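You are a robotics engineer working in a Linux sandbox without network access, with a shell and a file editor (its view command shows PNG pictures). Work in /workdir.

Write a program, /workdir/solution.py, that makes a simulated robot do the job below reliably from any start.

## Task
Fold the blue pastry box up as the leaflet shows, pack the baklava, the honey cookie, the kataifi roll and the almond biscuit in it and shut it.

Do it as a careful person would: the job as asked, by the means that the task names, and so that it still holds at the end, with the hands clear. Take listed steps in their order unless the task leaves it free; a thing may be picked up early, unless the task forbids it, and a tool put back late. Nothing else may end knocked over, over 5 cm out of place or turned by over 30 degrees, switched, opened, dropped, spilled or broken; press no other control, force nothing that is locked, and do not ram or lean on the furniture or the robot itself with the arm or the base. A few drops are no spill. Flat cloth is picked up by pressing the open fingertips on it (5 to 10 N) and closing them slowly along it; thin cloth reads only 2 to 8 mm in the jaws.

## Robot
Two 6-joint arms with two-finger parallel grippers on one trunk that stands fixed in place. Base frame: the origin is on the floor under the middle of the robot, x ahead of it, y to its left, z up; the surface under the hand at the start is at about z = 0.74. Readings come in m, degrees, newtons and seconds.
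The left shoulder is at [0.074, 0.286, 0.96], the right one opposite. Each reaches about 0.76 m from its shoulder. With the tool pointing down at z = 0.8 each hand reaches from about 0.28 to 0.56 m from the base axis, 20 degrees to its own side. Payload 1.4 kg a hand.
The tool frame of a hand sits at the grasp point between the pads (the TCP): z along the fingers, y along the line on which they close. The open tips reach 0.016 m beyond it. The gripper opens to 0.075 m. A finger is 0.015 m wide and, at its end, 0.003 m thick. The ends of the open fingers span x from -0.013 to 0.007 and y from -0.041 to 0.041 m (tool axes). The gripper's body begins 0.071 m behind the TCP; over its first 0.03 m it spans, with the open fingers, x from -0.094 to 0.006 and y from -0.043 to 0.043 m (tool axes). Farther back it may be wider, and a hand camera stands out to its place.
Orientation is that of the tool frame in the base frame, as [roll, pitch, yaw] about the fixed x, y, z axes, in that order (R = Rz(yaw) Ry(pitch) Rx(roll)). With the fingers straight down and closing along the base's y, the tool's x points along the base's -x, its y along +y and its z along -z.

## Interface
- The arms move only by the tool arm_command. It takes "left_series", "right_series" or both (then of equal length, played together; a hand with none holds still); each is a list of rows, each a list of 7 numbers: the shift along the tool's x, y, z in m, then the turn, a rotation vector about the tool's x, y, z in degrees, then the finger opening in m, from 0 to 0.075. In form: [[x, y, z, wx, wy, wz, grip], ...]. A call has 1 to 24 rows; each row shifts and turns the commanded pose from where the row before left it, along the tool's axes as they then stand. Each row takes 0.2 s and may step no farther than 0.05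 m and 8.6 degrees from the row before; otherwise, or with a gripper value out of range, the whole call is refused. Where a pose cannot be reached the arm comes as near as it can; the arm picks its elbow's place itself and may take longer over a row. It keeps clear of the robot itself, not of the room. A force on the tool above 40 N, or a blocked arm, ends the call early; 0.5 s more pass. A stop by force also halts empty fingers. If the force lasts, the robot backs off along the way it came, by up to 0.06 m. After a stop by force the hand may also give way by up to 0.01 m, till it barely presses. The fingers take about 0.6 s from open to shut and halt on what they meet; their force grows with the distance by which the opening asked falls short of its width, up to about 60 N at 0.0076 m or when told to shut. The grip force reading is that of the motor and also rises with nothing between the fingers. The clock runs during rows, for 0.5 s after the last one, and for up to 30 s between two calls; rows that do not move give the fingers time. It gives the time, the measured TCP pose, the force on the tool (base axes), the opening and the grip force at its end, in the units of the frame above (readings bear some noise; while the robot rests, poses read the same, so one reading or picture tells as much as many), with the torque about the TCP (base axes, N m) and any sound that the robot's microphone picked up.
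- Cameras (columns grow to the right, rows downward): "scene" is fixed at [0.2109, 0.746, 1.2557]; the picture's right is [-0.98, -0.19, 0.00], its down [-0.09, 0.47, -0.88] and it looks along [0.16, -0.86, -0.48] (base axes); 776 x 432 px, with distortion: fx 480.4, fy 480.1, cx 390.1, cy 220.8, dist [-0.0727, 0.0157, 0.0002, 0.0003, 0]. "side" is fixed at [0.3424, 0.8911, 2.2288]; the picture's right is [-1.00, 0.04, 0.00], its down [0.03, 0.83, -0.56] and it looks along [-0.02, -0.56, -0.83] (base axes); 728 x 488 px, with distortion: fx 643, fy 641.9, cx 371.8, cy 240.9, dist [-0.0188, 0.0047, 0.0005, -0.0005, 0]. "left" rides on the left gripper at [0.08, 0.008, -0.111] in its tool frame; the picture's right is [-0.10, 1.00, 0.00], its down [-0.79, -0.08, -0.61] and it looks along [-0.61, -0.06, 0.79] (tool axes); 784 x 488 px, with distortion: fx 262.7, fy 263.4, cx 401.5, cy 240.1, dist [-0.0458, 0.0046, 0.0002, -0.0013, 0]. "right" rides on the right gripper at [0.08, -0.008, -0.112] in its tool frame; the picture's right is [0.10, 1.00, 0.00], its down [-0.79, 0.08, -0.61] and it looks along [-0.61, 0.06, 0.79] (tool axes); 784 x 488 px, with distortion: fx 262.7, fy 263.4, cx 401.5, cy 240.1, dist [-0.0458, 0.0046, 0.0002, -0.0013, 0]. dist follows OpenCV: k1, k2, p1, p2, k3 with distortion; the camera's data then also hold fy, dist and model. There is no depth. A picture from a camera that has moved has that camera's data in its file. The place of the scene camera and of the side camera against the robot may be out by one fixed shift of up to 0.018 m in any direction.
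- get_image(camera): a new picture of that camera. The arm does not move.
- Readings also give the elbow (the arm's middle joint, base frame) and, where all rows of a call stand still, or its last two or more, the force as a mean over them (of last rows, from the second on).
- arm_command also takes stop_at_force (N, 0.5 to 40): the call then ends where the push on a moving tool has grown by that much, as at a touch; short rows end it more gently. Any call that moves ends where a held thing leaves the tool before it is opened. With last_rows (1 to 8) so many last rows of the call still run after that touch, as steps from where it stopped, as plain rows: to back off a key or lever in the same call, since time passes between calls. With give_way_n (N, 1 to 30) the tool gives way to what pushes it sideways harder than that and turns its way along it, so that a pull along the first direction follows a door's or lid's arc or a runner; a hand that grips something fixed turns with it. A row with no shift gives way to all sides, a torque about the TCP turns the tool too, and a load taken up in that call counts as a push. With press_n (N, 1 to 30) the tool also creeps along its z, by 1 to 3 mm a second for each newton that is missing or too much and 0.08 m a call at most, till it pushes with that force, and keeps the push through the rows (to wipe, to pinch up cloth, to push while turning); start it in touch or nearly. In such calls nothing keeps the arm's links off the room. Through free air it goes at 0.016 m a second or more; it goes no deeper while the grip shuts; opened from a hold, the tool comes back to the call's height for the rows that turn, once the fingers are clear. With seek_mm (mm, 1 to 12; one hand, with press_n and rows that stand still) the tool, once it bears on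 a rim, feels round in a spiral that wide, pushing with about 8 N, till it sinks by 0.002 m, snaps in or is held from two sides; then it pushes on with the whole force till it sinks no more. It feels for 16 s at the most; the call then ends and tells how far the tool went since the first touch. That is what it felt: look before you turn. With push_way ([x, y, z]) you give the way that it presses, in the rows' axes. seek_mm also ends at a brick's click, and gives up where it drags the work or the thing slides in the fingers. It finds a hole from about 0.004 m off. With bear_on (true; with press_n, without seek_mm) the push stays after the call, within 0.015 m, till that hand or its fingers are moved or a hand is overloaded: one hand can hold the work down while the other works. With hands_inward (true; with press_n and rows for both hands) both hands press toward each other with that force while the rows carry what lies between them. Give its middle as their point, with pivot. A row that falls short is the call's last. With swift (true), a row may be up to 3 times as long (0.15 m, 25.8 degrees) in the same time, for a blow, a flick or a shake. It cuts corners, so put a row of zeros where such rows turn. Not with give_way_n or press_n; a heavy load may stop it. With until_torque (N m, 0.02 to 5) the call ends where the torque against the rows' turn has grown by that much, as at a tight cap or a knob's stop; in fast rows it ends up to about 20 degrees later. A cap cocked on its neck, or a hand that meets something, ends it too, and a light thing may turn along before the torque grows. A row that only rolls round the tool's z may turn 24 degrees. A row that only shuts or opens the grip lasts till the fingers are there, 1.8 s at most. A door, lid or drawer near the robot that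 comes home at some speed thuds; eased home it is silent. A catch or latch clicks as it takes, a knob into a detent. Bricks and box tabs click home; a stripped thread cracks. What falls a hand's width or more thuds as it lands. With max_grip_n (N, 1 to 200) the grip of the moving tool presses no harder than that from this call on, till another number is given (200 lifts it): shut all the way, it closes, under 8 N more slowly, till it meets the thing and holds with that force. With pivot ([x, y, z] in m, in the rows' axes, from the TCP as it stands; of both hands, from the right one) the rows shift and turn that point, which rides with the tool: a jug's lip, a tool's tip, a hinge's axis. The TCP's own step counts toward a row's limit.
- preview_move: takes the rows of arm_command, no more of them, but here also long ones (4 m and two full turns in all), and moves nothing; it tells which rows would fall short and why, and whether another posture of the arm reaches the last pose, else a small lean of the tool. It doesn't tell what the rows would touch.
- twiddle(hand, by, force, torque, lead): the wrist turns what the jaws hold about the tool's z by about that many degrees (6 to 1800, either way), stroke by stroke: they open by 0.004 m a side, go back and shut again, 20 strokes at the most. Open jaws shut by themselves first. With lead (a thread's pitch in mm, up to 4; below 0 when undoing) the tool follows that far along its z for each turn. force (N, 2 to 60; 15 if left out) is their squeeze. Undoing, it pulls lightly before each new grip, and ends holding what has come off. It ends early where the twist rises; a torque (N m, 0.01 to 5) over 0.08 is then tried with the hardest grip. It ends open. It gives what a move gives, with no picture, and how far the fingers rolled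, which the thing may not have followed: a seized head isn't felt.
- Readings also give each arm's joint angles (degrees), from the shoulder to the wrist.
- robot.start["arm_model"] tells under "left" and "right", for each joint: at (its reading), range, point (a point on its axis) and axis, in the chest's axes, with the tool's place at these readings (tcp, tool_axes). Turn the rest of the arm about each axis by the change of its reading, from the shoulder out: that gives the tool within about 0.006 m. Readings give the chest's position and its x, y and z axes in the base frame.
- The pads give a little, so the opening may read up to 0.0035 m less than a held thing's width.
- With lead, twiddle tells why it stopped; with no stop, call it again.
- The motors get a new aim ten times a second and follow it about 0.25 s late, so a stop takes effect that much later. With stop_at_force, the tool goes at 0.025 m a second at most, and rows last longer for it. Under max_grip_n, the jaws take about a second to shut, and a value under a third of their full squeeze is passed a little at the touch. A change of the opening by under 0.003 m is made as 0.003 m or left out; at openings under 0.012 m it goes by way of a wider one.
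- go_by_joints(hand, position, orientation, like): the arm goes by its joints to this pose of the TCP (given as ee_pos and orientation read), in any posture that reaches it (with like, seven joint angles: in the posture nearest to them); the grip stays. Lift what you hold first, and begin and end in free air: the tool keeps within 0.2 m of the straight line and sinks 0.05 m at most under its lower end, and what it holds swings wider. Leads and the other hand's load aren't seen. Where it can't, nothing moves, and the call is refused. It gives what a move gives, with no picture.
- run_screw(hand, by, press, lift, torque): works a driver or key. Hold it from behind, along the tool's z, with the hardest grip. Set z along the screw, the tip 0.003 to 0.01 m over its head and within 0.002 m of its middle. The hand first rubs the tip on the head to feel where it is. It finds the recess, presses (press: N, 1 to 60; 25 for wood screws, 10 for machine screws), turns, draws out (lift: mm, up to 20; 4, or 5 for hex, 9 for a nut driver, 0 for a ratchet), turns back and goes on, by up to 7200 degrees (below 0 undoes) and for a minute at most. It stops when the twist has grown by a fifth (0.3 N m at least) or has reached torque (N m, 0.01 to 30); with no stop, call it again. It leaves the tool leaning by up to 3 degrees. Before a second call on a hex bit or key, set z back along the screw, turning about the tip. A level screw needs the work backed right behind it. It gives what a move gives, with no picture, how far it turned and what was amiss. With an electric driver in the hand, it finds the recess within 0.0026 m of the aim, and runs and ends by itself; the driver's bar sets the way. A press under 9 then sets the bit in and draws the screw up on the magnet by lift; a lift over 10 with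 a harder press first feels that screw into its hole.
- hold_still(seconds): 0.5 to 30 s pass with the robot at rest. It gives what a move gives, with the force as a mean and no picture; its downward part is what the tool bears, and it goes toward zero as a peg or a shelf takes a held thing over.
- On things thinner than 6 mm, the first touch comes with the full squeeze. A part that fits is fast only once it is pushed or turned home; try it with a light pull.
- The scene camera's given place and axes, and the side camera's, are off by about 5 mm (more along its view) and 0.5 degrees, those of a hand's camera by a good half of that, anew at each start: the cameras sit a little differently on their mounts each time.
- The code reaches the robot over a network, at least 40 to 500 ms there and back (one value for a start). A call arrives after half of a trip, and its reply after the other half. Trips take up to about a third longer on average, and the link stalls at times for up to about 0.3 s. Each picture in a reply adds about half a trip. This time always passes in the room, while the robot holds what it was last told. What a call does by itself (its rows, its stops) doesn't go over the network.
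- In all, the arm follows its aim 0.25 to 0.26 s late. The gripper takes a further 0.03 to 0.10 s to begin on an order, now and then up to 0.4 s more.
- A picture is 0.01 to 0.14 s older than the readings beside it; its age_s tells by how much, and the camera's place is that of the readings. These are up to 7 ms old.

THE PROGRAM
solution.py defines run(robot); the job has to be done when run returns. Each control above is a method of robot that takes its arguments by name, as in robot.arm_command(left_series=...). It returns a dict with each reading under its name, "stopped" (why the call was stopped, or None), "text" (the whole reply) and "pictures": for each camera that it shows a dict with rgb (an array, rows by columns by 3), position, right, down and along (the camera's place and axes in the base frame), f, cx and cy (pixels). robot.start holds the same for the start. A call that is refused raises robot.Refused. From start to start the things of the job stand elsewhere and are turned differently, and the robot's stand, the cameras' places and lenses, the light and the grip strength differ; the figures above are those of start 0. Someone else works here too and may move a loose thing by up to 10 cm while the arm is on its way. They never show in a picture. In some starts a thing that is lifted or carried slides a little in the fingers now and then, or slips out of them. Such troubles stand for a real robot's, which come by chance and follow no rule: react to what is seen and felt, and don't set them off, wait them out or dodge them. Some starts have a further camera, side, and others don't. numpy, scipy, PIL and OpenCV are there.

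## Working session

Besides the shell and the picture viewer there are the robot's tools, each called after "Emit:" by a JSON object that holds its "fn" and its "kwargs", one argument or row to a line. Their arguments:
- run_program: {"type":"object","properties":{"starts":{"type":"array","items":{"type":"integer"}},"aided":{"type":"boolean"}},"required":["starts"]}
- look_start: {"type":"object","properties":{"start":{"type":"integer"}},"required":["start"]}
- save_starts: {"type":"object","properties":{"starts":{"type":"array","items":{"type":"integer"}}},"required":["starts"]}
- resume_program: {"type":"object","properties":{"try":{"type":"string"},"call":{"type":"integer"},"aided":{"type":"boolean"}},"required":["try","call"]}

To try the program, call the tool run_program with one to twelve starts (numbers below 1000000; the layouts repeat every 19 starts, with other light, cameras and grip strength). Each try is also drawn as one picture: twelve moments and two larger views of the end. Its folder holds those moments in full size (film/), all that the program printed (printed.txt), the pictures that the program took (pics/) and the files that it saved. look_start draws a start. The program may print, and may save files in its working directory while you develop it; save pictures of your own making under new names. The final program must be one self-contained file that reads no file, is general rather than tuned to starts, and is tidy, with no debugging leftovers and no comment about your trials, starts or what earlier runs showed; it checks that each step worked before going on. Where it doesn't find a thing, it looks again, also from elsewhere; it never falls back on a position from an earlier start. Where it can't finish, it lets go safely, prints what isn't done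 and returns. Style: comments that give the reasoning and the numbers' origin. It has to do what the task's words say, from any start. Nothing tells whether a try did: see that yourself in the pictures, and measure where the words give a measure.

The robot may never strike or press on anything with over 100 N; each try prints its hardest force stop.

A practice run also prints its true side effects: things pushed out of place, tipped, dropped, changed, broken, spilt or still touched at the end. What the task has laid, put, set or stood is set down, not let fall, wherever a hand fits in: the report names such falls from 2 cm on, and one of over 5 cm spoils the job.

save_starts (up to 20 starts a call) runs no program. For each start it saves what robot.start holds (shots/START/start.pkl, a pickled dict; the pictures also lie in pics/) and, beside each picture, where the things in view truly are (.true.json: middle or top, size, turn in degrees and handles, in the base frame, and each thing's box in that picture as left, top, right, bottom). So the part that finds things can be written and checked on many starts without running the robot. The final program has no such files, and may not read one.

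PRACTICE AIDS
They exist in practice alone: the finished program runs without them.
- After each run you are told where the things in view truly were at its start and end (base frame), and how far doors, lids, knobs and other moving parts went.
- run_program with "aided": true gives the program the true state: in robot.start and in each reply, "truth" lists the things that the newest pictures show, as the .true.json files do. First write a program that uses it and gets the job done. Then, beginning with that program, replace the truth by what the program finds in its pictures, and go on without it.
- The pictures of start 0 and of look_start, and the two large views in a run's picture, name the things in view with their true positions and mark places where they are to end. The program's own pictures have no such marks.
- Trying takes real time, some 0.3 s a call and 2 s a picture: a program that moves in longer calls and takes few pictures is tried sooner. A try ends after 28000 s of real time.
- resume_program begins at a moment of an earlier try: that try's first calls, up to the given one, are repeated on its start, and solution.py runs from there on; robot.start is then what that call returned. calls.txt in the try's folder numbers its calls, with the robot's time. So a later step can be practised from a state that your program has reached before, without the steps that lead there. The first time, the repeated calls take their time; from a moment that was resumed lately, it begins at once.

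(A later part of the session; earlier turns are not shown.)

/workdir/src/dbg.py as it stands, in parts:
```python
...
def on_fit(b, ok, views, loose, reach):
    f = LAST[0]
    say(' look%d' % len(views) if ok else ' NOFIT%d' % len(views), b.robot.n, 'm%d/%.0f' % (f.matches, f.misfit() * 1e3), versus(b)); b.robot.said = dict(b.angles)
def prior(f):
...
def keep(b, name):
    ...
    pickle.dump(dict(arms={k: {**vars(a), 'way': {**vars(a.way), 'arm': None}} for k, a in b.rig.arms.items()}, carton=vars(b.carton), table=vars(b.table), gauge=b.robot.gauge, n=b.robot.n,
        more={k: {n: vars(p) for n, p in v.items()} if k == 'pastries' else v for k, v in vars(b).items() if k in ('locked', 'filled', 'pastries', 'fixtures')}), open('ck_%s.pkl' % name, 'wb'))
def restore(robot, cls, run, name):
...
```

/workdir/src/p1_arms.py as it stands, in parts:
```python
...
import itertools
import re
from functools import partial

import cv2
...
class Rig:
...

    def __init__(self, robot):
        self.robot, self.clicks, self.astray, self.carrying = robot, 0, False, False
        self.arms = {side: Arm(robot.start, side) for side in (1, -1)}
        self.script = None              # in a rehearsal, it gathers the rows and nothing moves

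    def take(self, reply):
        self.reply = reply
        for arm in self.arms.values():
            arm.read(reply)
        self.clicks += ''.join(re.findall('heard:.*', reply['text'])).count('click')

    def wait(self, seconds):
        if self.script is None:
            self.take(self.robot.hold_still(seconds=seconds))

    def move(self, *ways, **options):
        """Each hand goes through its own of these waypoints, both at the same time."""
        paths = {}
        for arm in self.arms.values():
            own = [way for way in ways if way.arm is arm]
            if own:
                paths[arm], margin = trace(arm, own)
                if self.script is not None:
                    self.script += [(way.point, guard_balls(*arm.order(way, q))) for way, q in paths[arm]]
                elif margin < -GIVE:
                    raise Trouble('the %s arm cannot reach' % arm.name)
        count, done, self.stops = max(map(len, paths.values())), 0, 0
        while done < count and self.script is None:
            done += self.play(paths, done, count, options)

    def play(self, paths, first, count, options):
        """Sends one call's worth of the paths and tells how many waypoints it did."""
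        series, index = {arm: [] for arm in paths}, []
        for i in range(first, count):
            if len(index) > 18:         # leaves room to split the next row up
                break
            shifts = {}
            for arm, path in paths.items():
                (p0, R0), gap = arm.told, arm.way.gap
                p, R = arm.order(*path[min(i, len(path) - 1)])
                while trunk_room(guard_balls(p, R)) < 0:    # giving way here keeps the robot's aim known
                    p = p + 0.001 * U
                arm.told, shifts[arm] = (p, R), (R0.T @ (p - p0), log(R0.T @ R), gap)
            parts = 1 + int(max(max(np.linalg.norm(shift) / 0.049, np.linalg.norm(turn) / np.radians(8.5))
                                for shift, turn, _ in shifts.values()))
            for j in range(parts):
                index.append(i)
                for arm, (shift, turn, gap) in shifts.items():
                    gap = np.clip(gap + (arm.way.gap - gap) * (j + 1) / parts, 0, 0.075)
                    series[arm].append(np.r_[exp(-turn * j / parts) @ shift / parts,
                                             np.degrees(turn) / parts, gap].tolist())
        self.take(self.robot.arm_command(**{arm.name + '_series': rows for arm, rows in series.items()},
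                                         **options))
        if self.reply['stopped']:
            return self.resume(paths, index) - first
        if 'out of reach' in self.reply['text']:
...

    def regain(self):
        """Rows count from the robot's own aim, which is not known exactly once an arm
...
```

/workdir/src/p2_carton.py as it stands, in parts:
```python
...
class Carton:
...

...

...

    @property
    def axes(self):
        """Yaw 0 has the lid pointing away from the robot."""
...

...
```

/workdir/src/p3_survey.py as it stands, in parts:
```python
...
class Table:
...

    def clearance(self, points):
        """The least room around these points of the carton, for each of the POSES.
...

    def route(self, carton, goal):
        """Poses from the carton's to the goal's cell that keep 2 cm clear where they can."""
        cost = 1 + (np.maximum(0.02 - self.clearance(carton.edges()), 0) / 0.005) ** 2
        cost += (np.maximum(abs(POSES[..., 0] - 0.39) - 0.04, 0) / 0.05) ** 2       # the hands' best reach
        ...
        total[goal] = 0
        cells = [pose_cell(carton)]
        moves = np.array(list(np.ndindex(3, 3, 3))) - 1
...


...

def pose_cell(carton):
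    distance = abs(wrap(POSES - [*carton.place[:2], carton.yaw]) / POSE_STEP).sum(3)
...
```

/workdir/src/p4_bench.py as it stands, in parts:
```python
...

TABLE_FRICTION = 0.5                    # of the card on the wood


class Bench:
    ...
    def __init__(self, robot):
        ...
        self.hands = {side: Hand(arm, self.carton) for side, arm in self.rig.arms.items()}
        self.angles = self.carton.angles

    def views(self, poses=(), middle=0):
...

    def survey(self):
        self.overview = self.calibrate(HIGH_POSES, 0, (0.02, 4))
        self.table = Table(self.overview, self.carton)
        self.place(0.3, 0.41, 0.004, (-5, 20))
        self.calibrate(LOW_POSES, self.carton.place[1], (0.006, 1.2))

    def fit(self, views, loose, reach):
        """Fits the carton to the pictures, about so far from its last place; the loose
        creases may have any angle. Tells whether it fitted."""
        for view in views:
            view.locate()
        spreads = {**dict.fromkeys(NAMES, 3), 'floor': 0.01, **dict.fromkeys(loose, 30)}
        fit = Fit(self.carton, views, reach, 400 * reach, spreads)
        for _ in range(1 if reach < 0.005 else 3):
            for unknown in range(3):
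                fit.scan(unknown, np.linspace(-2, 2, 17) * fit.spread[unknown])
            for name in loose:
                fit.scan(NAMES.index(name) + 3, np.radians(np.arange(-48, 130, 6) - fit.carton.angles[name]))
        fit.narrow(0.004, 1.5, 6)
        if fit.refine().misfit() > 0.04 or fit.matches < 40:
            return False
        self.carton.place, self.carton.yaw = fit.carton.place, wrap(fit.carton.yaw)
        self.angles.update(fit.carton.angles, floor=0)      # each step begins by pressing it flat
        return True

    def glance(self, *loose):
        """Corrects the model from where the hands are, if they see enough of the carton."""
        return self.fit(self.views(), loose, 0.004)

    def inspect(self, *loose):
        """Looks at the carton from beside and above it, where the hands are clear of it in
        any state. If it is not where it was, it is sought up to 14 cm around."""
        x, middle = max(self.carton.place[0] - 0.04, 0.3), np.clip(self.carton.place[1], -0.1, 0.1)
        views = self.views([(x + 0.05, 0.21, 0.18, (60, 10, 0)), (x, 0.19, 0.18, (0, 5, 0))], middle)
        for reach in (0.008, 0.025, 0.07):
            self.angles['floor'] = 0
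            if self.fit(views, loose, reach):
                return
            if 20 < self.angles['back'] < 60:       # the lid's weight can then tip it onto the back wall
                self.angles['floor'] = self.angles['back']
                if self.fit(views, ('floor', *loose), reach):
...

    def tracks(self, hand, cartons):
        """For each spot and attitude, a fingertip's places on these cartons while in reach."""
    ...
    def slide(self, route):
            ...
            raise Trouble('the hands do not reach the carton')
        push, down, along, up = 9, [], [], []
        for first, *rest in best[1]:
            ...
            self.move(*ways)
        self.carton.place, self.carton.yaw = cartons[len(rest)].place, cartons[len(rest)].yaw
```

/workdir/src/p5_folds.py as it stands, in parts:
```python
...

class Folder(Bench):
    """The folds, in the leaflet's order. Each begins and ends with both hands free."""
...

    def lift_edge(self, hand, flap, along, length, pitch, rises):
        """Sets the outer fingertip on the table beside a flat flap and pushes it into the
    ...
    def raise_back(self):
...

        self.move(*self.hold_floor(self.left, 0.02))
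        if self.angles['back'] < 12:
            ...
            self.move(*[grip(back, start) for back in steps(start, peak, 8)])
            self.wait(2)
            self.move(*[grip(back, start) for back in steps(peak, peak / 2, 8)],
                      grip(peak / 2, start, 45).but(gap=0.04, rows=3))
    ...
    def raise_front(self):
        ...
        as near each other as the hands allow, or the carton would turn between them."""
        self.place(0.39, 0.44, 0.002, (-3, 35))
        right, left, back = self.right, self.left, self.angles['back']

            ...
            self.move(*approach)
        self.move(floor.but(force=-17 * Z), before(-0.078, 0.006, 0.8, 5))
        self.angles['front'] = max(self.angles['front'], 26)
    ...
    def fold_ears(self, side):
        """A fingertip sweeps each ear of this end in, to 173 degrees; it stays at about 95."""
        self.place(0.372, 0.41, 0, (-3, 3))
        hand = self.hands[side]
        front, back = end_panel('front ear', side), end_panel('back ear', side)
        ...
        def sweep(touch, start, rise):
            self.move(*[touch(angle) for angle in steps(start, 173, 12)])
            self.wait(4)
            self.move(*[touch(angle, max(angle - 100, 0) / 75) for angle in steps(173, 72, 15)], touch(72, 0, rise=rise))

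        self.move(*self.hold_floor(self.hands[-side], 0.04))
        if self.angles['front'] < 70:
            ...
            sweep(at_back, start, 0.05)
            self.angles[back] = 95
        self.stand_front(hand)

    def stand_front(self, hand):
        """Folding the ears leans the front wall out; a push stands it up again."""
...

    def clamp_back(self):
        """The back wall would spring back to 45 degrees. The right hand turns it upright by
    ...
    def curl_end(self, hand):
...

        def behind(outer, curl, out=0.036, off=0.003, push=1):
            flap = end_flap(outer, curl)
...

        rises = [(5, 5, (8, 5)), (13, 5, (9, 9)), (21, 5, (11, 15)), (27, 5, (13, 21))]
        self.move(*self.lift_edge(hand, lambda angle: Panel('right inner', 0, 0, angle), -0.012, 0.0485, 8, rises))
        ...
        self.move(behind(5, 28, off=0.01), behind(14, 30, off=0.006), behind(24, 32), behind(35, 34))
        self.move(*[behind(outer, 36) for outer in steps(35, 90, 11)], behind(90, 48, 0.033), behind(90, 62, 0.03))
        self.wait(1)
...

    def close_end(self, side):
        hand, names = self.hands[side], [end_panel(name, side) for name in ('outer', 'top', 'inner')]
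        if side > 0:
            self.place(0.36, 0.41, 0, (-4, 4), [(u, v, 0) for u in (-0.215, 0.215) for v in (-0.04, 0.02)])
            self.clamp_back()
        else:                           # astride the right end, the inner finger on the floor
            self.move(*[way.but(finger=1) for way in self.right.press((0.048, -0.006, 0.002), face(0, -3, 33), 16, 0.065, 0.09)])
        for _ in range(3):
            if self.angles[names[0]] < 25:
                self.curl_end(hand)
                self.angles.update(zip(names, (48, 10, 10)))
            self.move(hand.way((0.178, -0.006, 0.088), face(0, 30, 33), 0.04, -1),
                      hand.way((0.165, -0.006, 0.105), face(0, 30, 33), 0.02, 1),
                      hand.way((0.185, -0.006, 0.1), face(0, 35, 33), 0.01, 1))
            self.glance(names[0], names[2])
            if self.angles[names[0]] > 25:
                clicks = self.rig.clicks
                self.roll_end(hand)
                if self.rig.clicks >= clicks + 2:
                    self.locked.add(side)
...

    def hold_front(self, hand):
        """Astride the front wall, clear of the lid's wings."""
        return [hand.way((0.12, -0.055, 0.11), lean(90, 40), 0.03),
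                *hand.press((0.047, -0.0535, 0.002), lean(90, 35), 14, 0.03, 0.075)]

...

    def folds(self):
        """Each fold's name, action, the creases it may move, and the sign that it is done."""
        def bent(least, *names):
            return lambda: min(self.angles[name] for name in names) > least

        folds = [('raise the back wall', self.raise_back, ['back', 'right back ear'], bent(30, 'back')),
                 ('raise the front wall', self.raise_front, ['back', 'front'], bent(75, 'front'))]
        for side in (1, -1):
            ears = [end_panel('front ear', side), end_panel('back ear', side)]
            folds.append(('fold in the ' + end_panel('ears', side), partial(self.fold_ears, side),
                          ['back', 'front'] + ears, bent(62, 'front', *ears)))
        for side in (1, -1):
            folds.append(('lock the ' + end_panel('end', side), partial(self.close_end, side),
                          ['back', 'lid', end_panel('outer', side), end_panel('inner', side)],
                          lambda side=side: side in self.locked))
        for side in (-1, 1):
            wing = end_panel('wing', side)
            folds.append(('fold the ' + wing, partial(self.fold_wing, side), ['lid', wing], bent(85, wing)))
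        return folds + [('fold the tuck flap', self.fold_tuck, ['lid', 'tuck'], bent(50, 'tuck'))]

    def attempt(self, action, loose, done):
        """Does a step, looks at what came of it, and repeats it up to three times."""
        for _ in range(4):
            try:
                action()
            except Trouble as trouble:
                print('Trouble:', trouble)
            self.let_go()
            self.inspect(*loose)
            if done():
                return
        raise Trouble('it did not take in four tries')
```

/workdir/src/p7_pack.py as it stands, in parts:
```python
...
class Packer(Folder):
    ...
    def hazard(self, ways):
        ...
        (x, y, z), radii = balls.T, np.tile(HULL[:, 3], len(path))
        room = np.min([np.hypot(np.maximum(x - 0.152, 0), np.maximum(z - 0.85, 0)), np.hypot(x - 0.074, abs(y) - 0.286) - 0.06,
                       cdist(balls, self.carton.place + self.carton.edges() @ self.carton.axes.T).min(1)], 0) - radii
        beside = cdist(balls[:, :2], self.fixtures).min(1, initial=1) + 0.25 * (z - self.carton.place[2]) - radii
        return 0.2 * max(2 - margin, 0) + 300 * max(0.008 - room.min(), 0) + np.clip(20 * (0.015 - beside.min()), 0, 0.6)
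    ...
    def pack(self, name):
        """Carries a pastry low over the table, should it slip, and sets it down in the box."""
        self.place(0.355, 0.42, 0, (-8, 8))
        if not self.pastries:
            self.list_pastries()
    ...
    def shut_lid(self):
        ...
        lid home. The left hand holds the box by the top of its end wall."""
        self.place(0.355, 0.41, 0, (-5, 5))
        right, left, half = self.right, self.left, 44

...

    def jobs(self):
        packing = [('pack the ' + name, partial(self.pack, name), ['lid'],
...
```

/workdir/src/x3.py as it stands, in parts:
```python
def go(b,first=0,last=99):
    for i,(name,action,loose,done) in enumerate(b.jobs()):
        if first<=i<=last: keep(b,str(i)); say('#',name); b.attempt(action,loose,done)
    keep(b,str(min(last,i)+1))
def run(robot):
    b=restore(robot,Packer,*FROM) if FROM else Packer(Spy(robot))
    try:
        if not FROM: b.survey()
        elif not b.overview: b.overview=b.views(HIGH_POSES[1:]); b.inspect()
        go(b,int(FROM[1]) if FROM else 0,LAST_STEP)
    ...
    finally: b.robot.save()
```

```bash
cd /workdir/src; python3 - <<'E'
import re
def sub(f,a,b):
    s=open(f).read(); assert s.count(a)==1,(f,a[:60],s.count(a)); open(f,'w').write(s.replace(a,b))
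def block(f,a,b,new):
    s=open(f).read(); i=s.index(a); j=s.index(b,i+1) if b else len(s); open(f,'w').write(s[:i]+new+s[j:])
f='p1_arms.py'
block(f,'    def move(','    def regain(','''    def move(self, *ways, **options):
        """Each hand goes through its own of these waypoints, both at the same time."""
        paths, pressing = {}, []
        for arm in self.arms.values():
            own = [way for way in ways if way.arm is arm]
            if max(np.linalg.norm(way.force) for way in [arm.way, *own]) > 5:
                pressing.append('(%s hand)' % arm.name)
            if own:
                paths[arm], margin = trace(arm, own)
                if self.script is not None:
                    self.script += [(way.point, guard_balls(*arm.order(way, q))) for way, q in paths[arm]]
                elif margin < -GIVE:
                    raise Trouble('the %s arm cannot reach' % arm.name)
        count, done, stops = max(map(len, paths.values())), 0, 0
        while done < count and self.script is None:
            index = self.play(paths, done, count, options)
            done, stop = index[-1] + 1, self.reply['stopped']
            if stop:
                # Both hands are slack now. They take up their aims again if a flap only slid
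                # out of the fingers, or the force peaked in a hand that was meant to press.
                for arm in self.arms.values():
                    paths.setdefault(arm, [(arm.way, arm.aim)])
                    arm.restart(self.reply)
                row, stops = re.search(r'row (\\d+)', stop), stops + 1
                if self.carrying or stops > 4 or not row or not any(why in stop for why in ['left the tool', *pressing]):
                    raise Trouble('a move was stopped')
                done = index[min(int(row.group(1)), len(index)) - 1]
            elif 'out of reach' in self.reply['text']:
                self.astray = True
                for arm in self.arms.values():
                    arm.restart(self.reply)
                raise Trouble('an arm fell short')

    def play(self, paths, first, count, options):
        """Sends one call's worth of the paths and tells each row's place in them."""
        series, index = {arm: [] for arm in paths}, []
        for i in range(first, count):
            if len(index) > 18:         # leaves room to split the next row up
                break
            shifts = {}
            for arm, path in paths.items():
                (p0, R0), gap = arm.told, arm.way.gap
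                p, R = arm.order(*path[min(i, len(path) - 1)])
                while trunk_room(guard_balls(p, R)) < 0:    # giving way here keeps the robot's aim known
                    p = p + 0.001 * U
                arm.told, shifts[arm] = (p, R), (R0.T @ (p - p0), log(R0.T @ R), gap)
            parts = 1 + int(max(max(np.linalg.norm(shift) / 0.049, np.linalg.norm(turn) / np.radians(8.5))
                                for shift, turn, _ in shifts.values()))
            for j in range(parts):
                index.append(i)
                for arm, (shift, turn, gap) in shifts.items():
                    gap = np.clip(gap + (arm.way.gap - gap) * (j + 1) / parts, 0, 0.075)
                    series[arm].append(np.r_[exp(-turn * j / parts) @ shift / parts,
                                             np.degrees(turn) / parts, gap].tolist())
        self.take(self.robot.arm_command(**{arm.name + '_series': rows for arm, rows in series.items()},
                                         **options))
        return index

''')
f='p3_survey.py'
block(f,'    def clearance(','    def route(','''    def clearance(self, points, poses):
        """The least room around these points of the carton, in each of these poses.
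        Raised points have more, as the leaflet leans back by 15 degrees."""
        least = np.zeros(poses.shape[:-1])
        for yaw in np.unique(poses[..., 2]):
            turned = poses[..., 2] == yaw
            places = poses[turned][:, None, :2] + (points @ rot(Z, yaw - 90).T)[:, :2]
            cells = np.clip(np.round((places - GRID[0, 0]) / CELL).astype(int), 0, np.array(self.room.shape) - 1)
            least[turned] = (self.room[cells[..., 0], cells[..., 1]] + 0.25 * points[:, 2]).min(1)
        return least

''')
sub(f,'''"""Poses from the carton's to the goal's cell that keep 2 cm clear where they can."""
        cost = 1 + (np.maximum(0.02 - self.clearance(carton.edges()), 0)''','''"""Poses from the carton's to the goal that keep 2 cm clear where they can."""
        goal = pose_cell(goal)
        cost = 1 + (np.maximum(0.02 - self.clearance(carton.edges(), POSES), 0)''')
sub(f,"cells = [pose_cell(carton)]","cells = [pose_cell(carton.pose())]")
block(f,'def pose_cell(',None,'''def pose_cell(pose):
    distance = abs(wrap(POSES - pose) / POSE_STEP).sum(3)
    return np.unravel_index(distance.argmin(), distance.shape)
''')
sub('p2_carton.py','''    @property
    def axes(self):''','''    def pose(self):
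        return np.r_[self.place[:2], self.yaw]

    @property
    def axes(self):''')
f='p4_bench.py'
block(f,'    def survey(','    def tracks(','''    def survey(self):
        self.overview = self.calibrate(HIGH_POSES, 0, (0.02, 4))
        self.table = Table(self.overview, self.carton)

    def fit(self, views, loose, reach):
        """Fits the carton to the pictures, about so far from its last place; the loose
        creases may have any angle. Keeps a good fit, and returns the misfit."""
        for view in views:
            view.locate()
        spreads = {**dict.fromkeys(NAMES, 3), 'floor': 0.01, **dict.fromkeys(loose, 30)}
        fit = Fit(self.carton, views, reach, 400 * reach, spreads)
        for _ in range(1 if reach < 0.005 else 3):
            for unknown in range(3):
                fit.scan(unknown, np.linspace(-2, 2, 17) * fit.spread[unknown])
            for name in loose:
                fit.scan(NAMES.index(name) + 3, np.radians([0, *np.arange(-48, 103, 6) - fit.carton.angles[name]]))
        fit.narrow(0.004, 1.5, 6)
        misfit = max(fit.refine().misfit(), 2 * GOOD_FIT * (fit.matches < 40))
        if misfit < GOOD_FIT:
            self.carton.place, self.carton.yaw = fit.carton.place, wrap(fit.carton.yaw)
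            self.angles.update(fit.carton.angles)
        return misfit

    def glance(self, *loose):
        """Corrects the model from where the hands are, if they see enough of the carton,
        and breaks the step off if what they see is plainly different."""
        if self.rig.script is None:
            views = self.views()
            misfit = self.fit(views, loose, 0.004)
            if misfit > GOOD_FIT and min(misfit, self.fit(views, loose, 0.01)) > 4 * GOOD_FIT:
                raise Trouble('the carton has shifted')

    def inspect(self, *loose):
        """Looks at the carton from beside and above it, where the hands are clear of it in
        any state. If it does not fit, it is sought up to 14 cm around and in any shape."""
        x, middle = max(self.carton.place[0] - 0.04, 0.3), np.clip(self.carton.place[1], -0.1, 0.1)
        views = self.views([(x + 0.05, 0.21, 0.18, (60, 10, 0)), (x, 0.19, 0.18, (0, 5, 0))], middle)
        tilts = [0] + [self.angles['back']] * int(20 < self.angles['back'] < 60)    # the lid's weight may tip it
        for reach, free in ((0.008, loose), (0.025, loose), (0.07, loose), (0.008, NAMES[1:]), (0.04, NAMES[1:])):
            for tilt in tilts:
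                self.angles['floor'], self.tipped = tilt, tilt > 0
                misfit = self.fit(views, ['floor'] * int(self.tipped) + list(free), reach)
                self.angles['floor'] = 0        # each step begins by pressing it flat
                if misfit < GOOD_FIT:
                    return
        raise Trouble('the carton is not where or as it should be')

    def rehearse(self, action, x, yaw):
        """Plans an action for the carton in this pose, without moving. Returns the guard's
        balls and the places that fingertips and panels take, all as (u, v, z)."""
        states = [vars(thing) for thing in (self.carton, *self.rig.arms.values())] + [self.angles]
        saved, edges = [dict(state) for state in states], self.carton.edges()
        self.carton.place, self.carton.yaw, self.rig.script = np.array([x, 0, self.carton.place[2]]), yaw, []
        action()
        tips, balls = ((np.array(part) - self.carton.place) @ self.carton.axes for part in zip(*self.rig.script))
        for state, before in zip(states, saved):
            state.update(before)
        self.rig.script = None
        return balls, np.vstack([edges, tips[tips[:, 2] < 0.04]])

    def place(self, action, yaws, farthest, slope):
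        """Slides the carton to where the hands can do this action. Their joints allow it
        between two yaws and up to an x that shrinks by slope for each degree. They must
        clear the trunk, and the carton is to clear the other things as far as it can."""
        allowed = POSES[:, 10:-10, (POSES[0, 0, :, 2] >= yaws[0]) & (POSES[0, 0, :, 2] <= yaws[1])].reshape(-1, 3)
        for attempt in range(10):
            poses = np.vstack([allowed, self.carton.pose()])
            x, y, yaw = poses.T
            balls, points = self.rehearse(action, np.clip(x[-1], 0.3, farthest), np.clip(yaw[-1], *yaws))
            cramped = np.zeros(len(poses))
            for near, turn in np.unique(poses[:, ::2], axis=0):
                room = trunk_room(balls @ rot(Z, turn - 90).T + [near, 0, self.carton.place[2]]).min()
                cramped[(x == near) & (yaw == turn)] = max(0.003 - room, 0)
            stretched = np.maximum(x - farthest + slope * yaw, 0) + 0.002 * abs(yaw - np.clip(yaw, *yaws))
            score = (np.minimum(self.table.clearance(points, poses), 0.018) - 3 * cramped - 0.8 * stretched
                     - 0.05 * abs(x - 0.395) - 0.0001 * abs(yaw) - 0.04 * abs(y))
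            if score[-1] > score.max() - 0.003 - 0.002 * attempt:
                return
            self.slide(self.table.route(self.carton, poses[score.argmax()]))
            self.inspect()
        raise Trouble('the carton cannot be slid into place')

''')
sub(f,'''TABLE_FRICTION = 0.5                    # of the card on the wood
''','''TABLE_FRICTION = 0.6                    # of the card on the wood
GOOD_FIT = 0.04                         # a true fit leaves 1 or 2 % of the outline unexplained
''')
sub(f,"        self.angles = self.carton.angles\n","        self.angles, self.tipped = self.carton.angles, False\n")
block(f,"        push, down, along, up = 9","        self.carton.place, self.carton.yaw = cartons[len",'''        push, down, along, ends = 8, [], [], []
        for first, *rest in best[1]:
            down += [first.but(point=first.point + height * Z) for height in (0.1, 0.03, 0.008)]
            along += [first.but(rows=2), first.but(force=-push * Z)]
            for last, way in zip([first] + rest, rest):
                ahead = (way.point - last.point) / max(np.linalg.norm(way.point - last.point), 0.008)
                along.append(way.but(force=push * TABLE_FRICTION * ahead - push * Z, rows=2))
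            ends.append(way)
        self.move(*down)
        self.move(*along)
        for _ in range(3):              # the soft wrists trail by what friction takes beyond that
            short = [(end.point - end.arm.way.point - end.arm.miss()) * [1, 1, 0] for end in ends]
            if np.linalg.norm(short, axis=1).max() > 0.003:
                self.move(*[end.arm.way.but(point=end.arm.way.point + more, rows=2) for end, more in zip(ends, short)])
        self.move(*[way for end in ends for way in (end.but(force=-push * Z, rows=2), end.but(rows=3),
                                                    end.but(point=end.point + 0.005 * Z), end.but(point=end.point + 0.1 * Z))])
''')

f='p5_folds.py'
block(f,'    def __init__(self, robot):','    def lift_edge(','''    def __init__(self, robot):
        super().__init__(robot)
        self.right, self.left = self.hands[1], self.hands[-1]
        self.tabs = {1: 0, -1: 0}       # how many have clicked in at each end

    def let_go(self):
        """Eases off, opens a little and rises straight out of the carton."""
        for gap, height in ((0, 0), (0.02, 0), (0.02, 0.13)):
            self.move(*[hand.here(max(self.carton.place[2] + height - hand.arm.way.point[2], 0) * Z,
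                                  gap=max(hand.arm.way.gap, gap), rows=2) for hand in self.hands.values()],
                      max_grip_n=200)
        self.rig.regain()

    def hold_floor(self, hand, u, force):
        return [hand.way((0.1, 0, 0.1), lean(90, 35))] + hand.press((u, 0, 0.002), lean(90, 35), force, top=0.07)

''')
sub(f,"        self.place(0.3, 0.41, 0.004, (-5, 20))\n","")
sub(f,"self.hold_floor(self.left, 0.02)","self.hold_floor(self.left, 0.02, 14)")
sub(f,"            self.wait(2)\n            self.move(*[grip(back, start) for back in steps(peak","            self.wait(4)\n            self.move(*[grip(back, start) for back in steps(peak")
sub(f,"        self.place(0.39, 0.44, 0.002, (-3, 35))\n","")
sub(f,"floor.but(force=-17 * Z)","floor.but(force=-15 * Z)")
sub(f,"        self.place(0.372, 0.41, 0, (-3, 3))\n","")
sub(f,"self.hold_floor(self.hands[-side], 0.04)","self.hold_floor(self.hands[-side], 0.04, 12)")
sub(f,"""            self.angles[back] = 95
        self.stand_front(hand)
""","""            self.angles[back] = 95
        self.stand_back(hand)
        self.stand_front(hand)
""")
block(f,'    def clamp_back(','        def behind(outer, curl, out=0.036','''    def stand_back(self, hand, keep=False):
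        """Turns the back wall upright by its folded ear. Unless it is kept there, it springs
        back to about 41 degrees; below 35, the lid's weight would tip the carton over."""
        start = self.angles['back']
        peak = min(start + 54, 91)

        def grip(back, rise=0):
            way = pinch(hand, Panel('right back ear', back, 90), 0.0815, 0.022, start)
            return way.but(point=way.point + rise * Z)

        self.move(grip(start, 0.04).but(gap=0.04), *close_on(grip(start)))
        self.move(*[grip(back) for back in steps(start, peak, 7)])
        self.angles['back'] = peak - 3
        if not keep:
            self.wait(3)
            self.angles['back'] = rest = 0.46 * peak
            self.move(*[grip(back) for back in steps(peak, rest, 8)], grip(rest).but(gap=0.03, rows=3),
                      grip(rest, 0.04).but(gap=0.03))

    def clamp_back(self):
        """The right hand turns the back wall upright, and the left keeps it so by
        pinching the left ear while it holds the floor."""
        right, left = self.right, self.left
        self.move(left.way((0.12, -0.03, 0.11), lean(45, 30), 0.04), left.way((0.0983, 0, 0.09), lean(0, 38), 0.045),
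                  *left.press((0.0983, 0.011, 0.002), lean(0, 40), 10, 0.045, 0.075),
                  right.way((0.11, 0.04, 0.11), lean(0, 5), 0.04))
        self.glance('back')
        if self.angles['back'] < 35:
            self.stand_back(right)
        self.stand_back(right, keep=True)
        self.move(left.here(force=-3 * Z, gap=0.012, rows=4), left.here(force=-3 * Z, gap=0.0006, rows=2),
                  left.here(force=-9 * Z, gap=0.0006, rows=2))
        self.move(right.here(gap=0.03, rows=2), right.here((0, -0.03, 0.05), gap=0.03))

    def clamp_end(self):
        """The right hand pinches the locked right end and holds it down."""
        right = self.right
        self.move(*right.press((0.0981, -0.006, 0.002), lean(0, 33), 2, 0.03, 0.09))
        self.move(right.here(force=-2 * Z, gap=0.014, rows=2), right.here(force=-2 * Z, gap=0.002, rows=3),
                  right.here(force=-9 * Z, gap=0.002, rows=2))

    def curl_end(self, hand):
        """The holding hand leans out by 5 degrees, which lifts the far end flap 26 mm. A finger
        goes under it and pushes it up, so that it stays high enough for both to get behind it."""
        level = self.rig.arms[-hand.side].way
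        tilted = level.but(turn=rot(self.carton.axes @ V, -5 * hand.side) @ level.turn, rows=3)

        def under(u, z, push=0, rows=1):
            return hand.way((u, -0.012, z), lean(0, 18, 30), 0.06, -1, -push * U, rows=rows)

''')
block(f,"        rises = [(5, 5, (8, 5))","        self.move(*[behind(outer, 36)",'''        self.move(under(0.19, 0.08), under(0.214, 0.05))
        self.glance()
        self.move(tilted, under(0.214, 0.015), under(0.212, 0.006, rows=2))
        self.move(under(0.192, 0.007, 0.5, 4))
        self.move(level.but(rows=4), behind(5, 28, off=0.012).but(rows=3), behind(14, 30, off=0.006), behind(24, 32), behind(35, 34))
''')
block(f,"    def close_end(","    def hold_front(",'''    def close_end(self, side):
        hand, names = self.hands[side], [end_panel(name, side) for name in ('outer', 'top', 'inner')]
        (self.clamp_back if side > 0 else self.clamp_end)()
        for _ in range(3):
            if self.angles[names[0]] < 25:
                self.curl_end(hand)
                self.angles.update(zip(names, (48, 10, 10)))
            self.move(hand.way((0.178, -0.006, 0.088), face(0, 30, 33), 0.04, -1),
                      hand.way((0.165, -0.006, 0.105), face(0, 30, 33), 0.02, 1),
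                      hand.way((0.185, -0.006, 0.1), face(0, 35, 33), 0.01, 1))
            self.glance(*names)
            if self.angles[names[0]] > 25:
                clicks = self.rig.clicks
                self.roll_end(hand)
                self.tabs[side] += self.rig.clicks - clicks
                self.angles.update(dict.fromkeys(names, 90))
                return

''')
sub(f,"lean(90, 35), 14, 0.03, 0.075)]","lean(90, 35), 12, 0.03, 0.075)]")
block(f,"    def folds(",None,'''    def folds(self):
        """The folds as steps. Their reach is where the joints allow them."""
        def bent(least, *names):
            return lambda: min(self.angles[name] for name in names) > least

        square = (-5, 5), 0.41, 0
        folds = [Step('raise the back wall', self.raise_back, ((-5, 20), 0.41, 0.004),
                      ['back', 'right back ear'], bent(30, 'back')),
                 Step('raise the front wall', self.raise_front, ((0, 35), 0.44, 0.002), ['back', 'front'], bent(75, 'front'))]
        for side in (1, -1):
            ears = [end_panel('front ear', side), end_panel('back ear', side)]
            folds.append(Step('fold in the ' + end_panel('ears', side), partial(self.fold_ears, side), square,
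                              ['back', 'front'] + ears, lambda ears=ears: bent(62, 'front', *ears)() and not self.tipped))
        for side in (1, -1):
            end = [end_panel(name, side) for name in ('outer', 'top', 'inner')]
            folds.append(Step('lock the ' + end_panel('end', side), partial(self.close_end, side), square,
                              ['back', 'lid'] + end, lambda side=side, end=end: self.tabs[side] > 1 and bent(60, *end)()))
        for side in (-1, 1):
            wing = end_panel('wing', side)
            folds.append(Step('fold the ' + wing, partial(self.fold_wing, side), square, ['lid', wing], bent(85, wing)))
        return folds + [Step('fold the tuck flap', self.fold_tuck, square, ['lid', 'tuck'], bent(50, 'tuck'))]

    def attempt(self, step):
        """Does a step, looks at what came of it, and repeats it up to four times."""
        for _ in range(5):
            try:
                self.place(step.rehearsal or step.action, *step.reach)
                step.action()
            except Trouble as trouble:
                print('Trouble:', trouble)
            self.let_go()
            self.inspect(*step.loose)
            if step.done():
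                return
        raise Trouble('it did not take in five tries')
''')
sub(f,'''class Folder(Bench):''','''# A step's reach is as for place(); loose are the creases that it may move, and done tells
# whether it took. If the action cannot be rehearsed, another one stands in for it.
Step = namedtuple('Step', 'name action reach loose done rehearsal', defaults=[None])


class Folder(Bench):''')
sub('p1_arms.py','import re\n','import re\nfrom collections import namedtuple\n')
f='p7_pack.py'
sub(f,"        self.place(0.355, 0.42, 0, (-8, 8))\n","")
sub(f,"        self.place(0.355, 0.41, 0, (-5, 5))\n","")
block(f,"    def jobs(",None,'''    def hover(self):
        """Where packing takes the hands nearest to the trunk."""
        self.move(*[hand.way((0.061, -0.014, 0.02), lean(0, 36), spot=PAD) for hand in self.hands.values()])

    def jobs(self):
        packing = [Step('pack the ' + name, partial(self.pack, name), ((-10, 10), 0.42, 0), ['lid'],
                        lambda name=name: name in self.pastries and self.pastries[name].packed, self.hover)
                   for name in PASTRIES]
        return self.folds() + packing + [Step('shut the lid', self.shut_lid, ((-5, 5), 0.41, 0), ['lid'],
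                                              lambda: self.angles['lid'] > 84)]

    def prepare(self, first):
        """Calibrates from high up, slides the blank to the first step's place, and calibrates there."""
        self.survey()
        self.place(first.action, *first.reach)
        self.calibrate(LOW_POSES, self.carton.place[1], (0.006, 1.2))


def run(robot):
    packer = Packer(robot)
    left = packer.jobs()
    try:
        packer.prepare(left[0])
        while left:
            packer.attempt(left[0])
            left.pop(0)
        print('The box is folded, packed and shut.')
    except (Trouble, robot.Refused) as trouble:
        print('Gave up: %s. Not done: %s.' % (trouble, ', '.join(step.name for step in left)))
        try:
            packer.let_go()
        except (Trouble, robot.Refused) as trouble:
            print('The hands could not be lifted clear: %s.' % trouble)
''')
sub(f,'''        room = np.min([np.hypot(np.maximum(x - 0.152, 0), np.maximum(z - 0.85, 0)), np.hypot(x - 0.074, abs(y) - 0.286) - 0.06,
                       cdist(balls, self.carton.place + self.carton.edges() @ self.carton.axes.T).min(1)], 0) - radii
''','''        room = np.minimum(np.hypot(x - 0.074, abs(y) - 0.286) - 0.06,
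                          cdist(balls, self.carton.place + self.carton.edges() @ self.carton.axes.T).min(1)) - radii
        room = np.r_[room, [0.004 + trunk_room(guard_balls(*way.arm.chain(q)[:2])) for way, q in path]]
''')
f='x3.py'
open(f,'w').write('''def go(b,first=0,last=99):
    for i,step in enumerate(b.jobs()):
        if first<=i<=last: keep(b,str(i)); say('#',step.name); b.attempt(step)
    keep(b,str(min(last,i)+1))
def run(robot):
    b=restore(robot,Packer,*FROM) if FROM else Packer(Spy(robot))
    try:
        if not FROM: b.prepare(b.jobs()[0])
        elif not b.overview: b.overview=b.views(HIGH_POSES[1:]); b.inspect(*(['back','front'] if int(FROM[1])<5 else []))
        go(b,int(FROM[1]) if FROM else 0,LAST_STEP)
    except Exception: say(traceback.format_exc()[-500:])
    finally: b.robot.save()
''')
f='dbg.py'
sub(f,"say(' look%d' % len(views) if ok else","say(' look%d' % len(views) if ok < GOOD_FIT else")
sub(f,"('locked', 'filled'","('tabs', 'filled'")
E
grep -n "def lift_edge" -A22 p5_folds.py | head -5; ./go.sh
```

```text
69:    def lift_edge(self, hand, flap, along, length, pitch, rises):
70-        """Sets the outer fingertip on the table beside a flat flap and pushes it into the
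71-        cut edge; the edge then follows the fingertip up by friction."""
72-        def tip(angle, out, push, down=0, height=0, attitude=(pitch, 5), rows=1):
73-            return hand.way(flap(angle).at(along, out) + (height - HALF_CARD) * Z, lean(0, *attitude), 0.04, -1,
```

```bash
cd /workdir/src; cat > t20.py <<'E'
exec(open('/workdir/src/off.py').read())
class Fake:
    Refused=ValueError; start=pickle.load(open('/workdir/shots/18/start.pkl','rb'))
b=Packer(Spy(Fake)); rig=b.rig
_tr=trace; LOGM=[]
def trace(arm,ways):
    p,m=_tr(arm,ways); tag=[f.name+':%d'%f.lineno for f in traceback.extract_stack() if f.name not in('move','play','<module>','g','trace')][-1]
    LOGM.append((arm.name[0]+tag,m,len(p))); return p,m
def home(): 
    rig.script=[]; b.move(*[h.over_table(0.35,0.19,0.18,(0,5,0)) for h in b.hands.values()]); rig.script=None
home()
sel=[int(a) for a in sys.argv[1].split(',')]; yaws=[int(a) for a in sys.argv[2].split(',')]; xs=[float(a) for a in sys.argv[3].split(',')]
for i,s in enumerate(b.jobs()):
    act=s.rehearsal or s.action
    if i in sel:
        print('#',s.name)
        for yaw in yaws:
            out=[]
            for x in xs:
                LOGM.clear(); balls,pts=b.rehearse(act,x,yaw); m=min(LOGM,key=lambda l:l[1]); out.append('%d %s'%(m[1],m[0][0]+m[0].split(':')[1]))
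            tags=[t for t,_,n in LOGM for _ in range(n)]
            for x in np.arange(0.2,0.5,0.002):
                r=trunk_room(balls@rot(Z,yaw-90).T+[x,0,0.74])
                if r.min()>0: break
            worst={}
            for t,v in zip(tags,r): worst[t]=min(worst.get(t,1),v)
            print(yaw,'need',I(x,1e3),[(t[0]+t.split(':')[1],I(v,1e3)) for t,v in sorted(worst.items(),key=lambda kv:kv[1])[:3]],'| marg',out)
    rig.script=[]; act(); rig.script=None; home()
E
python3 t20.py 0,1 -10,0,10,20,30,40,50,60 0.27,0.31,0.35,0.39;  python3 t20.py 2,3,4,5,6,7,8,9,13 -10,0,10 0.35,0.38,0.41,0.43; cat p[0-4]_*.py | wc -l
```

```text
# raise the back wall
-10 need 308 [('r1171', 2), ('r1173', 14), ('l1159', 49)] | marg ['2 r1171', '10 r1171', '18 r1171', '25 l1159']
0 need 272 [('r1171', 0), ('l1159', 3), ('r1173', 8)] | marg ['8 r1171', '16 r1171', '24 r1171', '25 r1138']
10 need 282 [('l1159', 0), ('r1171', 46), ('r1173', 52)] | marg ['14 r1171', '22 r1171', '23 r1170', '9 r1170']
20 need 294 [('l1159', 2), ('r1171', 94), ('r1138', 98)] | marg ['21 r1171', '21 r1170', '7 r1170', '-6 r1170']
30 need 306 [('l1159', 0), ('r1138', 107), ('r1171', 144)] | marg ['18 r1179', '6 r1170', '-5 r1170', '-54 r1170']
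40 need 332 [('l1159', 2), ('r1138', 129), ('r1171', 191)] | marg ['6 r1170', '-6 r1170', '-55 r1170', '-69 r1170']
50 need 350 [('l1159', 2), ('r1138', 146), ('r1162', 222)] | marg ['-5 r1170', '-56 r1170', '-124 r1179', '-73 r1170']
60 need 366 [('l1159', 2), ('r1138', 158), ('r1162', 236)] | marg ['-11 r1170', '-42 r1170', '-87 r1179', '-90 r1170']
# raise the front wall
-10 need 386 [('r1205', 1), ('r1207', 13), ('r1213', 39)] | marg ['10 r1216', '13 r1216', '15 r1205', '17 r1205']
0 need 386 [('r1205', 2), ('r1207', 13), ('r1222', 40)] | marg ['4 r1216', '4 r1205', '7 r1205', '11 r1205']
10 need 380 [('r1205', 2), ('r1207', 13), ('r1222', 40)] | marg ['-4 r1205', '-2 r1205', '1 r1205', '7 r1205']
20 need 368 [('r1205', 1), ('r1207', 13), ('r1222', 39)] | marg ['-12 r1205', '-7 r1205', '0 r1205', '8 r1205']
30 need 352 [('r1205', 2), ('r1207', 14), ('r1222', 39)] | marg ['-12 r1205', '-4 r1205', '4 r1205', '13 r1205']
40 need 328 [('r1205', 2), ('r1207', 11), ('l1205', 26)] | marg ['-5 r1205', '3 r1205', '2 r1222', '0 r1222']
50 need 326 [('l1213', 1), ('l1205', 8), ('r1205', 19)] | marg ['-3 r1222', '-6 r1205', '-9 r1205', '-11 r1205']
60 need 356 [('l1213', 2), ('l1205', 10), ('l1208', 49)] | marg ['-16 r1205', '-19 r1205', '-19 r1205', '-21 r1222']
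# fold in the right ears
-10 need 394 [('r1246', 2), ('r1254', 3), ('r1248', 43)] | marg ['6 r1246', '12 r1246', '19 r1246', '14 r1296']
0 need 352 [('r1246', 1), ('r1254', 1), ('r1275', 17)] | marg ['12 r1246', '19 r1246', '12 r1296', '3 r1296']
10 need 330 [('r1275', 0), ('r1277', 16), ('r1246', 19)] | marg ['20 r1275', '13 r1296', '0 r1296', '-4 r1296']
# fold in the left ears
-10 need 330 [('l1275', 0), ('l1277', 16), ('l1246', 21)] | marg ['20 l1275', '18 l1290', '8 l1290', '-2 l1296']
0 need 352 [('l1254', 0), ('l1246', 1), ('l1275', 17)] | marg ['12 l1246', '19 l1246', '16 l1296', '10 l1296']
10 need 394 [('l1246', 1), ('l1254', 3), ('l1248', 43)] | marg ['6 l1246', '12 l1246', '19 l1246', '18 l1296']
# lock the right end
-10 need 374 [('r1363', 1), ('r1356', 11), ('r1364', 11)] | marg ['3 r1356', '10 r1356', '17 r1356', '18 r1290']
0 need 362 [('r1363', 1), ('l1303', 5), ('l1339', 9)] | marg ['15 r1356', '22 r1356', '16 r1290', '10 r1290']
10 need 370 [('l1303', 1), ('l1339', 4), ('l1337', 5)] | marg ['24 r1290', '18 r1290', '8 r1290', '-2 r1290']
# lock the left end
-10 need 372 [('r1339', 1), ('r1318', 1), ('r1337', 2)] | marg ['26 l1357', '29 l1335', '29 l1335', '29 l1335']
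0 need 362 [('l1363', 1), ('r1318', 4), ('r1339', 5)] | marg ['15 l1356', '22 l1356', '29 l1356', '29 l1335']
10 need 374 [('l1363', 1), ('l1356', 11), ('l1364', 11)] | marg ['3 l1356', '10 l1356', '17 l1356', '21 l1356']
# fold the left wing
-10 need 334 [('r1400', 2), ('l1405', 55), ('l1407', 57)] | marg ['20 l1404', '17 l1404', '11 l1404', '5 l1404']
0 need 316 [('r1400', 0), ('l1407', 17), ('l1405', 24)] | marg ['23 l1408', '26 r1400', '26 r1400', '26 r1400']
10 need 304 [('l1408', 0), ('l1405', 2), ('r1400', 2)] | marg ['19 l1408', '25 l1408', '25 r1400', '25 r1400']
# fold the right wing
-10 need 304 [('r1408', 0), ('r1405', 2), ('l1400', 2)] | marg ['19 r1408', '25 r1408', '25 l1400', '25 l1400']
0 need 316 [('l1400', 0), ('r1407', 17), ('r1405', 24)] | marg ['23 r1408', '26 l1400', '26 l1400', '26 l1400']
10 need 334 [('l1400', 2), ('r1405', 55), ('r1407', 57)] | marg ['20 r1404', '17 r1404', '11 r1404', '5 r1404']
# fold the tuck flap
-10 need 302 [('l1421', 0), ('r1421', 64), ('r1429', 140)] | marg ['24 r1421', '24 r1421', '24 r1421', '21 r1424']
0 need 316 [('l1421', 0), ('r1421', 80), ('r1425', 167)] | marg ['24 r1421', '24 r1421', '20 r1424', '16 r1424']
10 need 334 [('l1421', 2), ('r1421', 90), ('r1425', 181)] | marg ['23 r1421', '19 r1424', '14 r1424', '9 r1424']
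# pack the baklava
-10 need 354 [('r1728', 2), ('l1728', 19)] | marg ['35 r1728', '35 r1728', '34 r1728', '34 r1728']
0 need 346 [('r1728', 1), ('l1728', 1)] | marg ['35 l1728', '35 l1728', '34 l1728', '34 l1728']
10 need 354 [('l1728', 2), ('r1728', 19)] | marg ['35 l1728', '35 l1728', '34 l1728', '34 l1728']
# shut the lid
-10 need 320 [('l1712', 0), ('r1721', 23), ('r1720', 25)] | marg ['24 r1714', '24 r1714', '23 r1714', '23 r1714']
0 need 352 [('l1712', 2), ('r1720', 46), ('r1719', 53)] | marg ['22 l1712', '23 r1714', '20 r1714', '11 r1714']
10 need 376 [('l1712', 0), ('r1720', 64), ('r1719', 69)] | marg ['15 l1712', '18 r1716', '8 r1714', '0 r1714']
1062
```

```bash
cd /workdir/src; cat > t21.py <<'E'
exec(open('/workdir/src/off.py').read())
class Fake:
    Refused=ValueError; start=pickle.load(open('/workdir/shots/18/start.pkl','rb'))
ims=[]
for run in sys.argv[2:]:
    b=restore(Fake,Packer,run,'0'); rig=b.rig; print(run,I(b.carton.pose()*[1e3,1e3,1]))
    def home(): 
        rig.script=[]; b.move(*[h.over_table(0.35,0.19,0.18,(0,5,0)) for h in b.hands.values()]); rig.script=None
    def route(c,goal): return goal
    def slide(goal): b.carton.place,b.carton.yaw=np.r_[goal[:2],b.carton.place[2]],goal[2]
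    b.table.route,b.slide,b.inspect=route,slide,lambda:None; home(); out=[]
    for i,s in enumerate(b.jobs()):
        act=s.rehearsal or s.action; t=time.time(); b.place(act,*s.reach); t=time.time()-t; c=b.carton; balls,pts=b.rehearse(act,c.place[0],c.yaw)
        out.append('%d:%s c%d t%d'%(i,I(c.pose()*[1e3,1e3,1]),1e3*b.table.clearance(pts,c.pose()[None])[0],1e3*trunk_room(balls@c.axes.T+c.place).min()))
        if str(i) in sys.argv[1].split(','):
            im=np.dstack([(b.table.room>0)*200+30]*3).astype(np.uint8); im=cv2.resize(im,None,fx=2,fy=2,interpolation=0)
            for p in pts@c.axes.T+c.place: cv2.circle(im,tuple(int(v) for v in ((p[:2]-GRID[0,0])/CELL*2)[::-1]),1,(0,0,255) if p[2]<0.78 else (255,0,0),-1)
            ims.append(up(im)[40:,90:-90])
        rig.script=[]; act(); rig.script=None; home()
    print(' ',' | '.join(out),round(t,1))
save(tile(ims,len(sys.argv[1].split(','))))
E
python3 t21.py 0,1,4 087_start0 087_start4 087_start1
```

```text
087_start0 [292, -43, 13]
  0:[290, -20, 15] c20 t12 | 1:[370, -10, 35] c18 t31 | 2:[360, -60, 0] c23 t12 | 3:[360, -60, 0] c17 t6 | 4:[360, -60, 0] c17 t3 | 5:[360, -60, 0] c17 t5 | 6:[390, 0, 0] c70 t77 | 7:[390, 0, 0] c70 t78 | 8:[390, 0, 0] c70 t78 | 9:[390, 0, 0] c70 t50 | 10:[390, 0, 0] c70 t50 | 11:[390, 0, 0] c70 t50 | 12:[390, 0, 0] c70 t50 | 13:[390, 0, 0] c70 t42 0.2
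087_start4 [253, 3, 22]
  0:[280, 0, 0] c-4 t5 | 1:[340, -70, 35] c13 t7 | 2:[340, 0, 5] c18 t8 | 3:[350, 0, -5] c3 t9 | 4:[360, 0, -5] c-6 t5 | 5:[360, 0, -5] c58 t4 | 6:[360, 0, -5] c110 t48 | 7:[360, 0, -5] c110 t37 | 8:[360, 0, -5] c110 t44 | 9:[360, 0, -5] c88 t19 | 10:[360, 0, -5] c88 t19 | 11:[360, 0, -5] c88 t19 | 12:[360, 0, -5] c88 t19 | 13:[360, 0, -5] c88 t19 0.2
087_start1 [301, 15, 6]
  0:[301, 15, 6] c21 t31 | 1:[390, 0, 0] c19 t6 | 2:[390, 0, 0] c19 t36 | 3:[380, 0, 0] c23 t23 | 4:[380, 0, 0] c23 t21 | 5:[380, 0, 0] c120 t24 | 6:[380, 0, 0] c120 t65 | 7:[380, 0, 0] c120 t67 | 8:[380, 0, 0] c120 t68 | 9:[380, 0, 0] c116 t41 | 10:[380, 0, 0] c116 t41 | 11:[380, 0, 0] c116 t41 | 12:[380, 0, 0] c116 t41 | 13:[380, 0, 0] c116 t37 0.2
```

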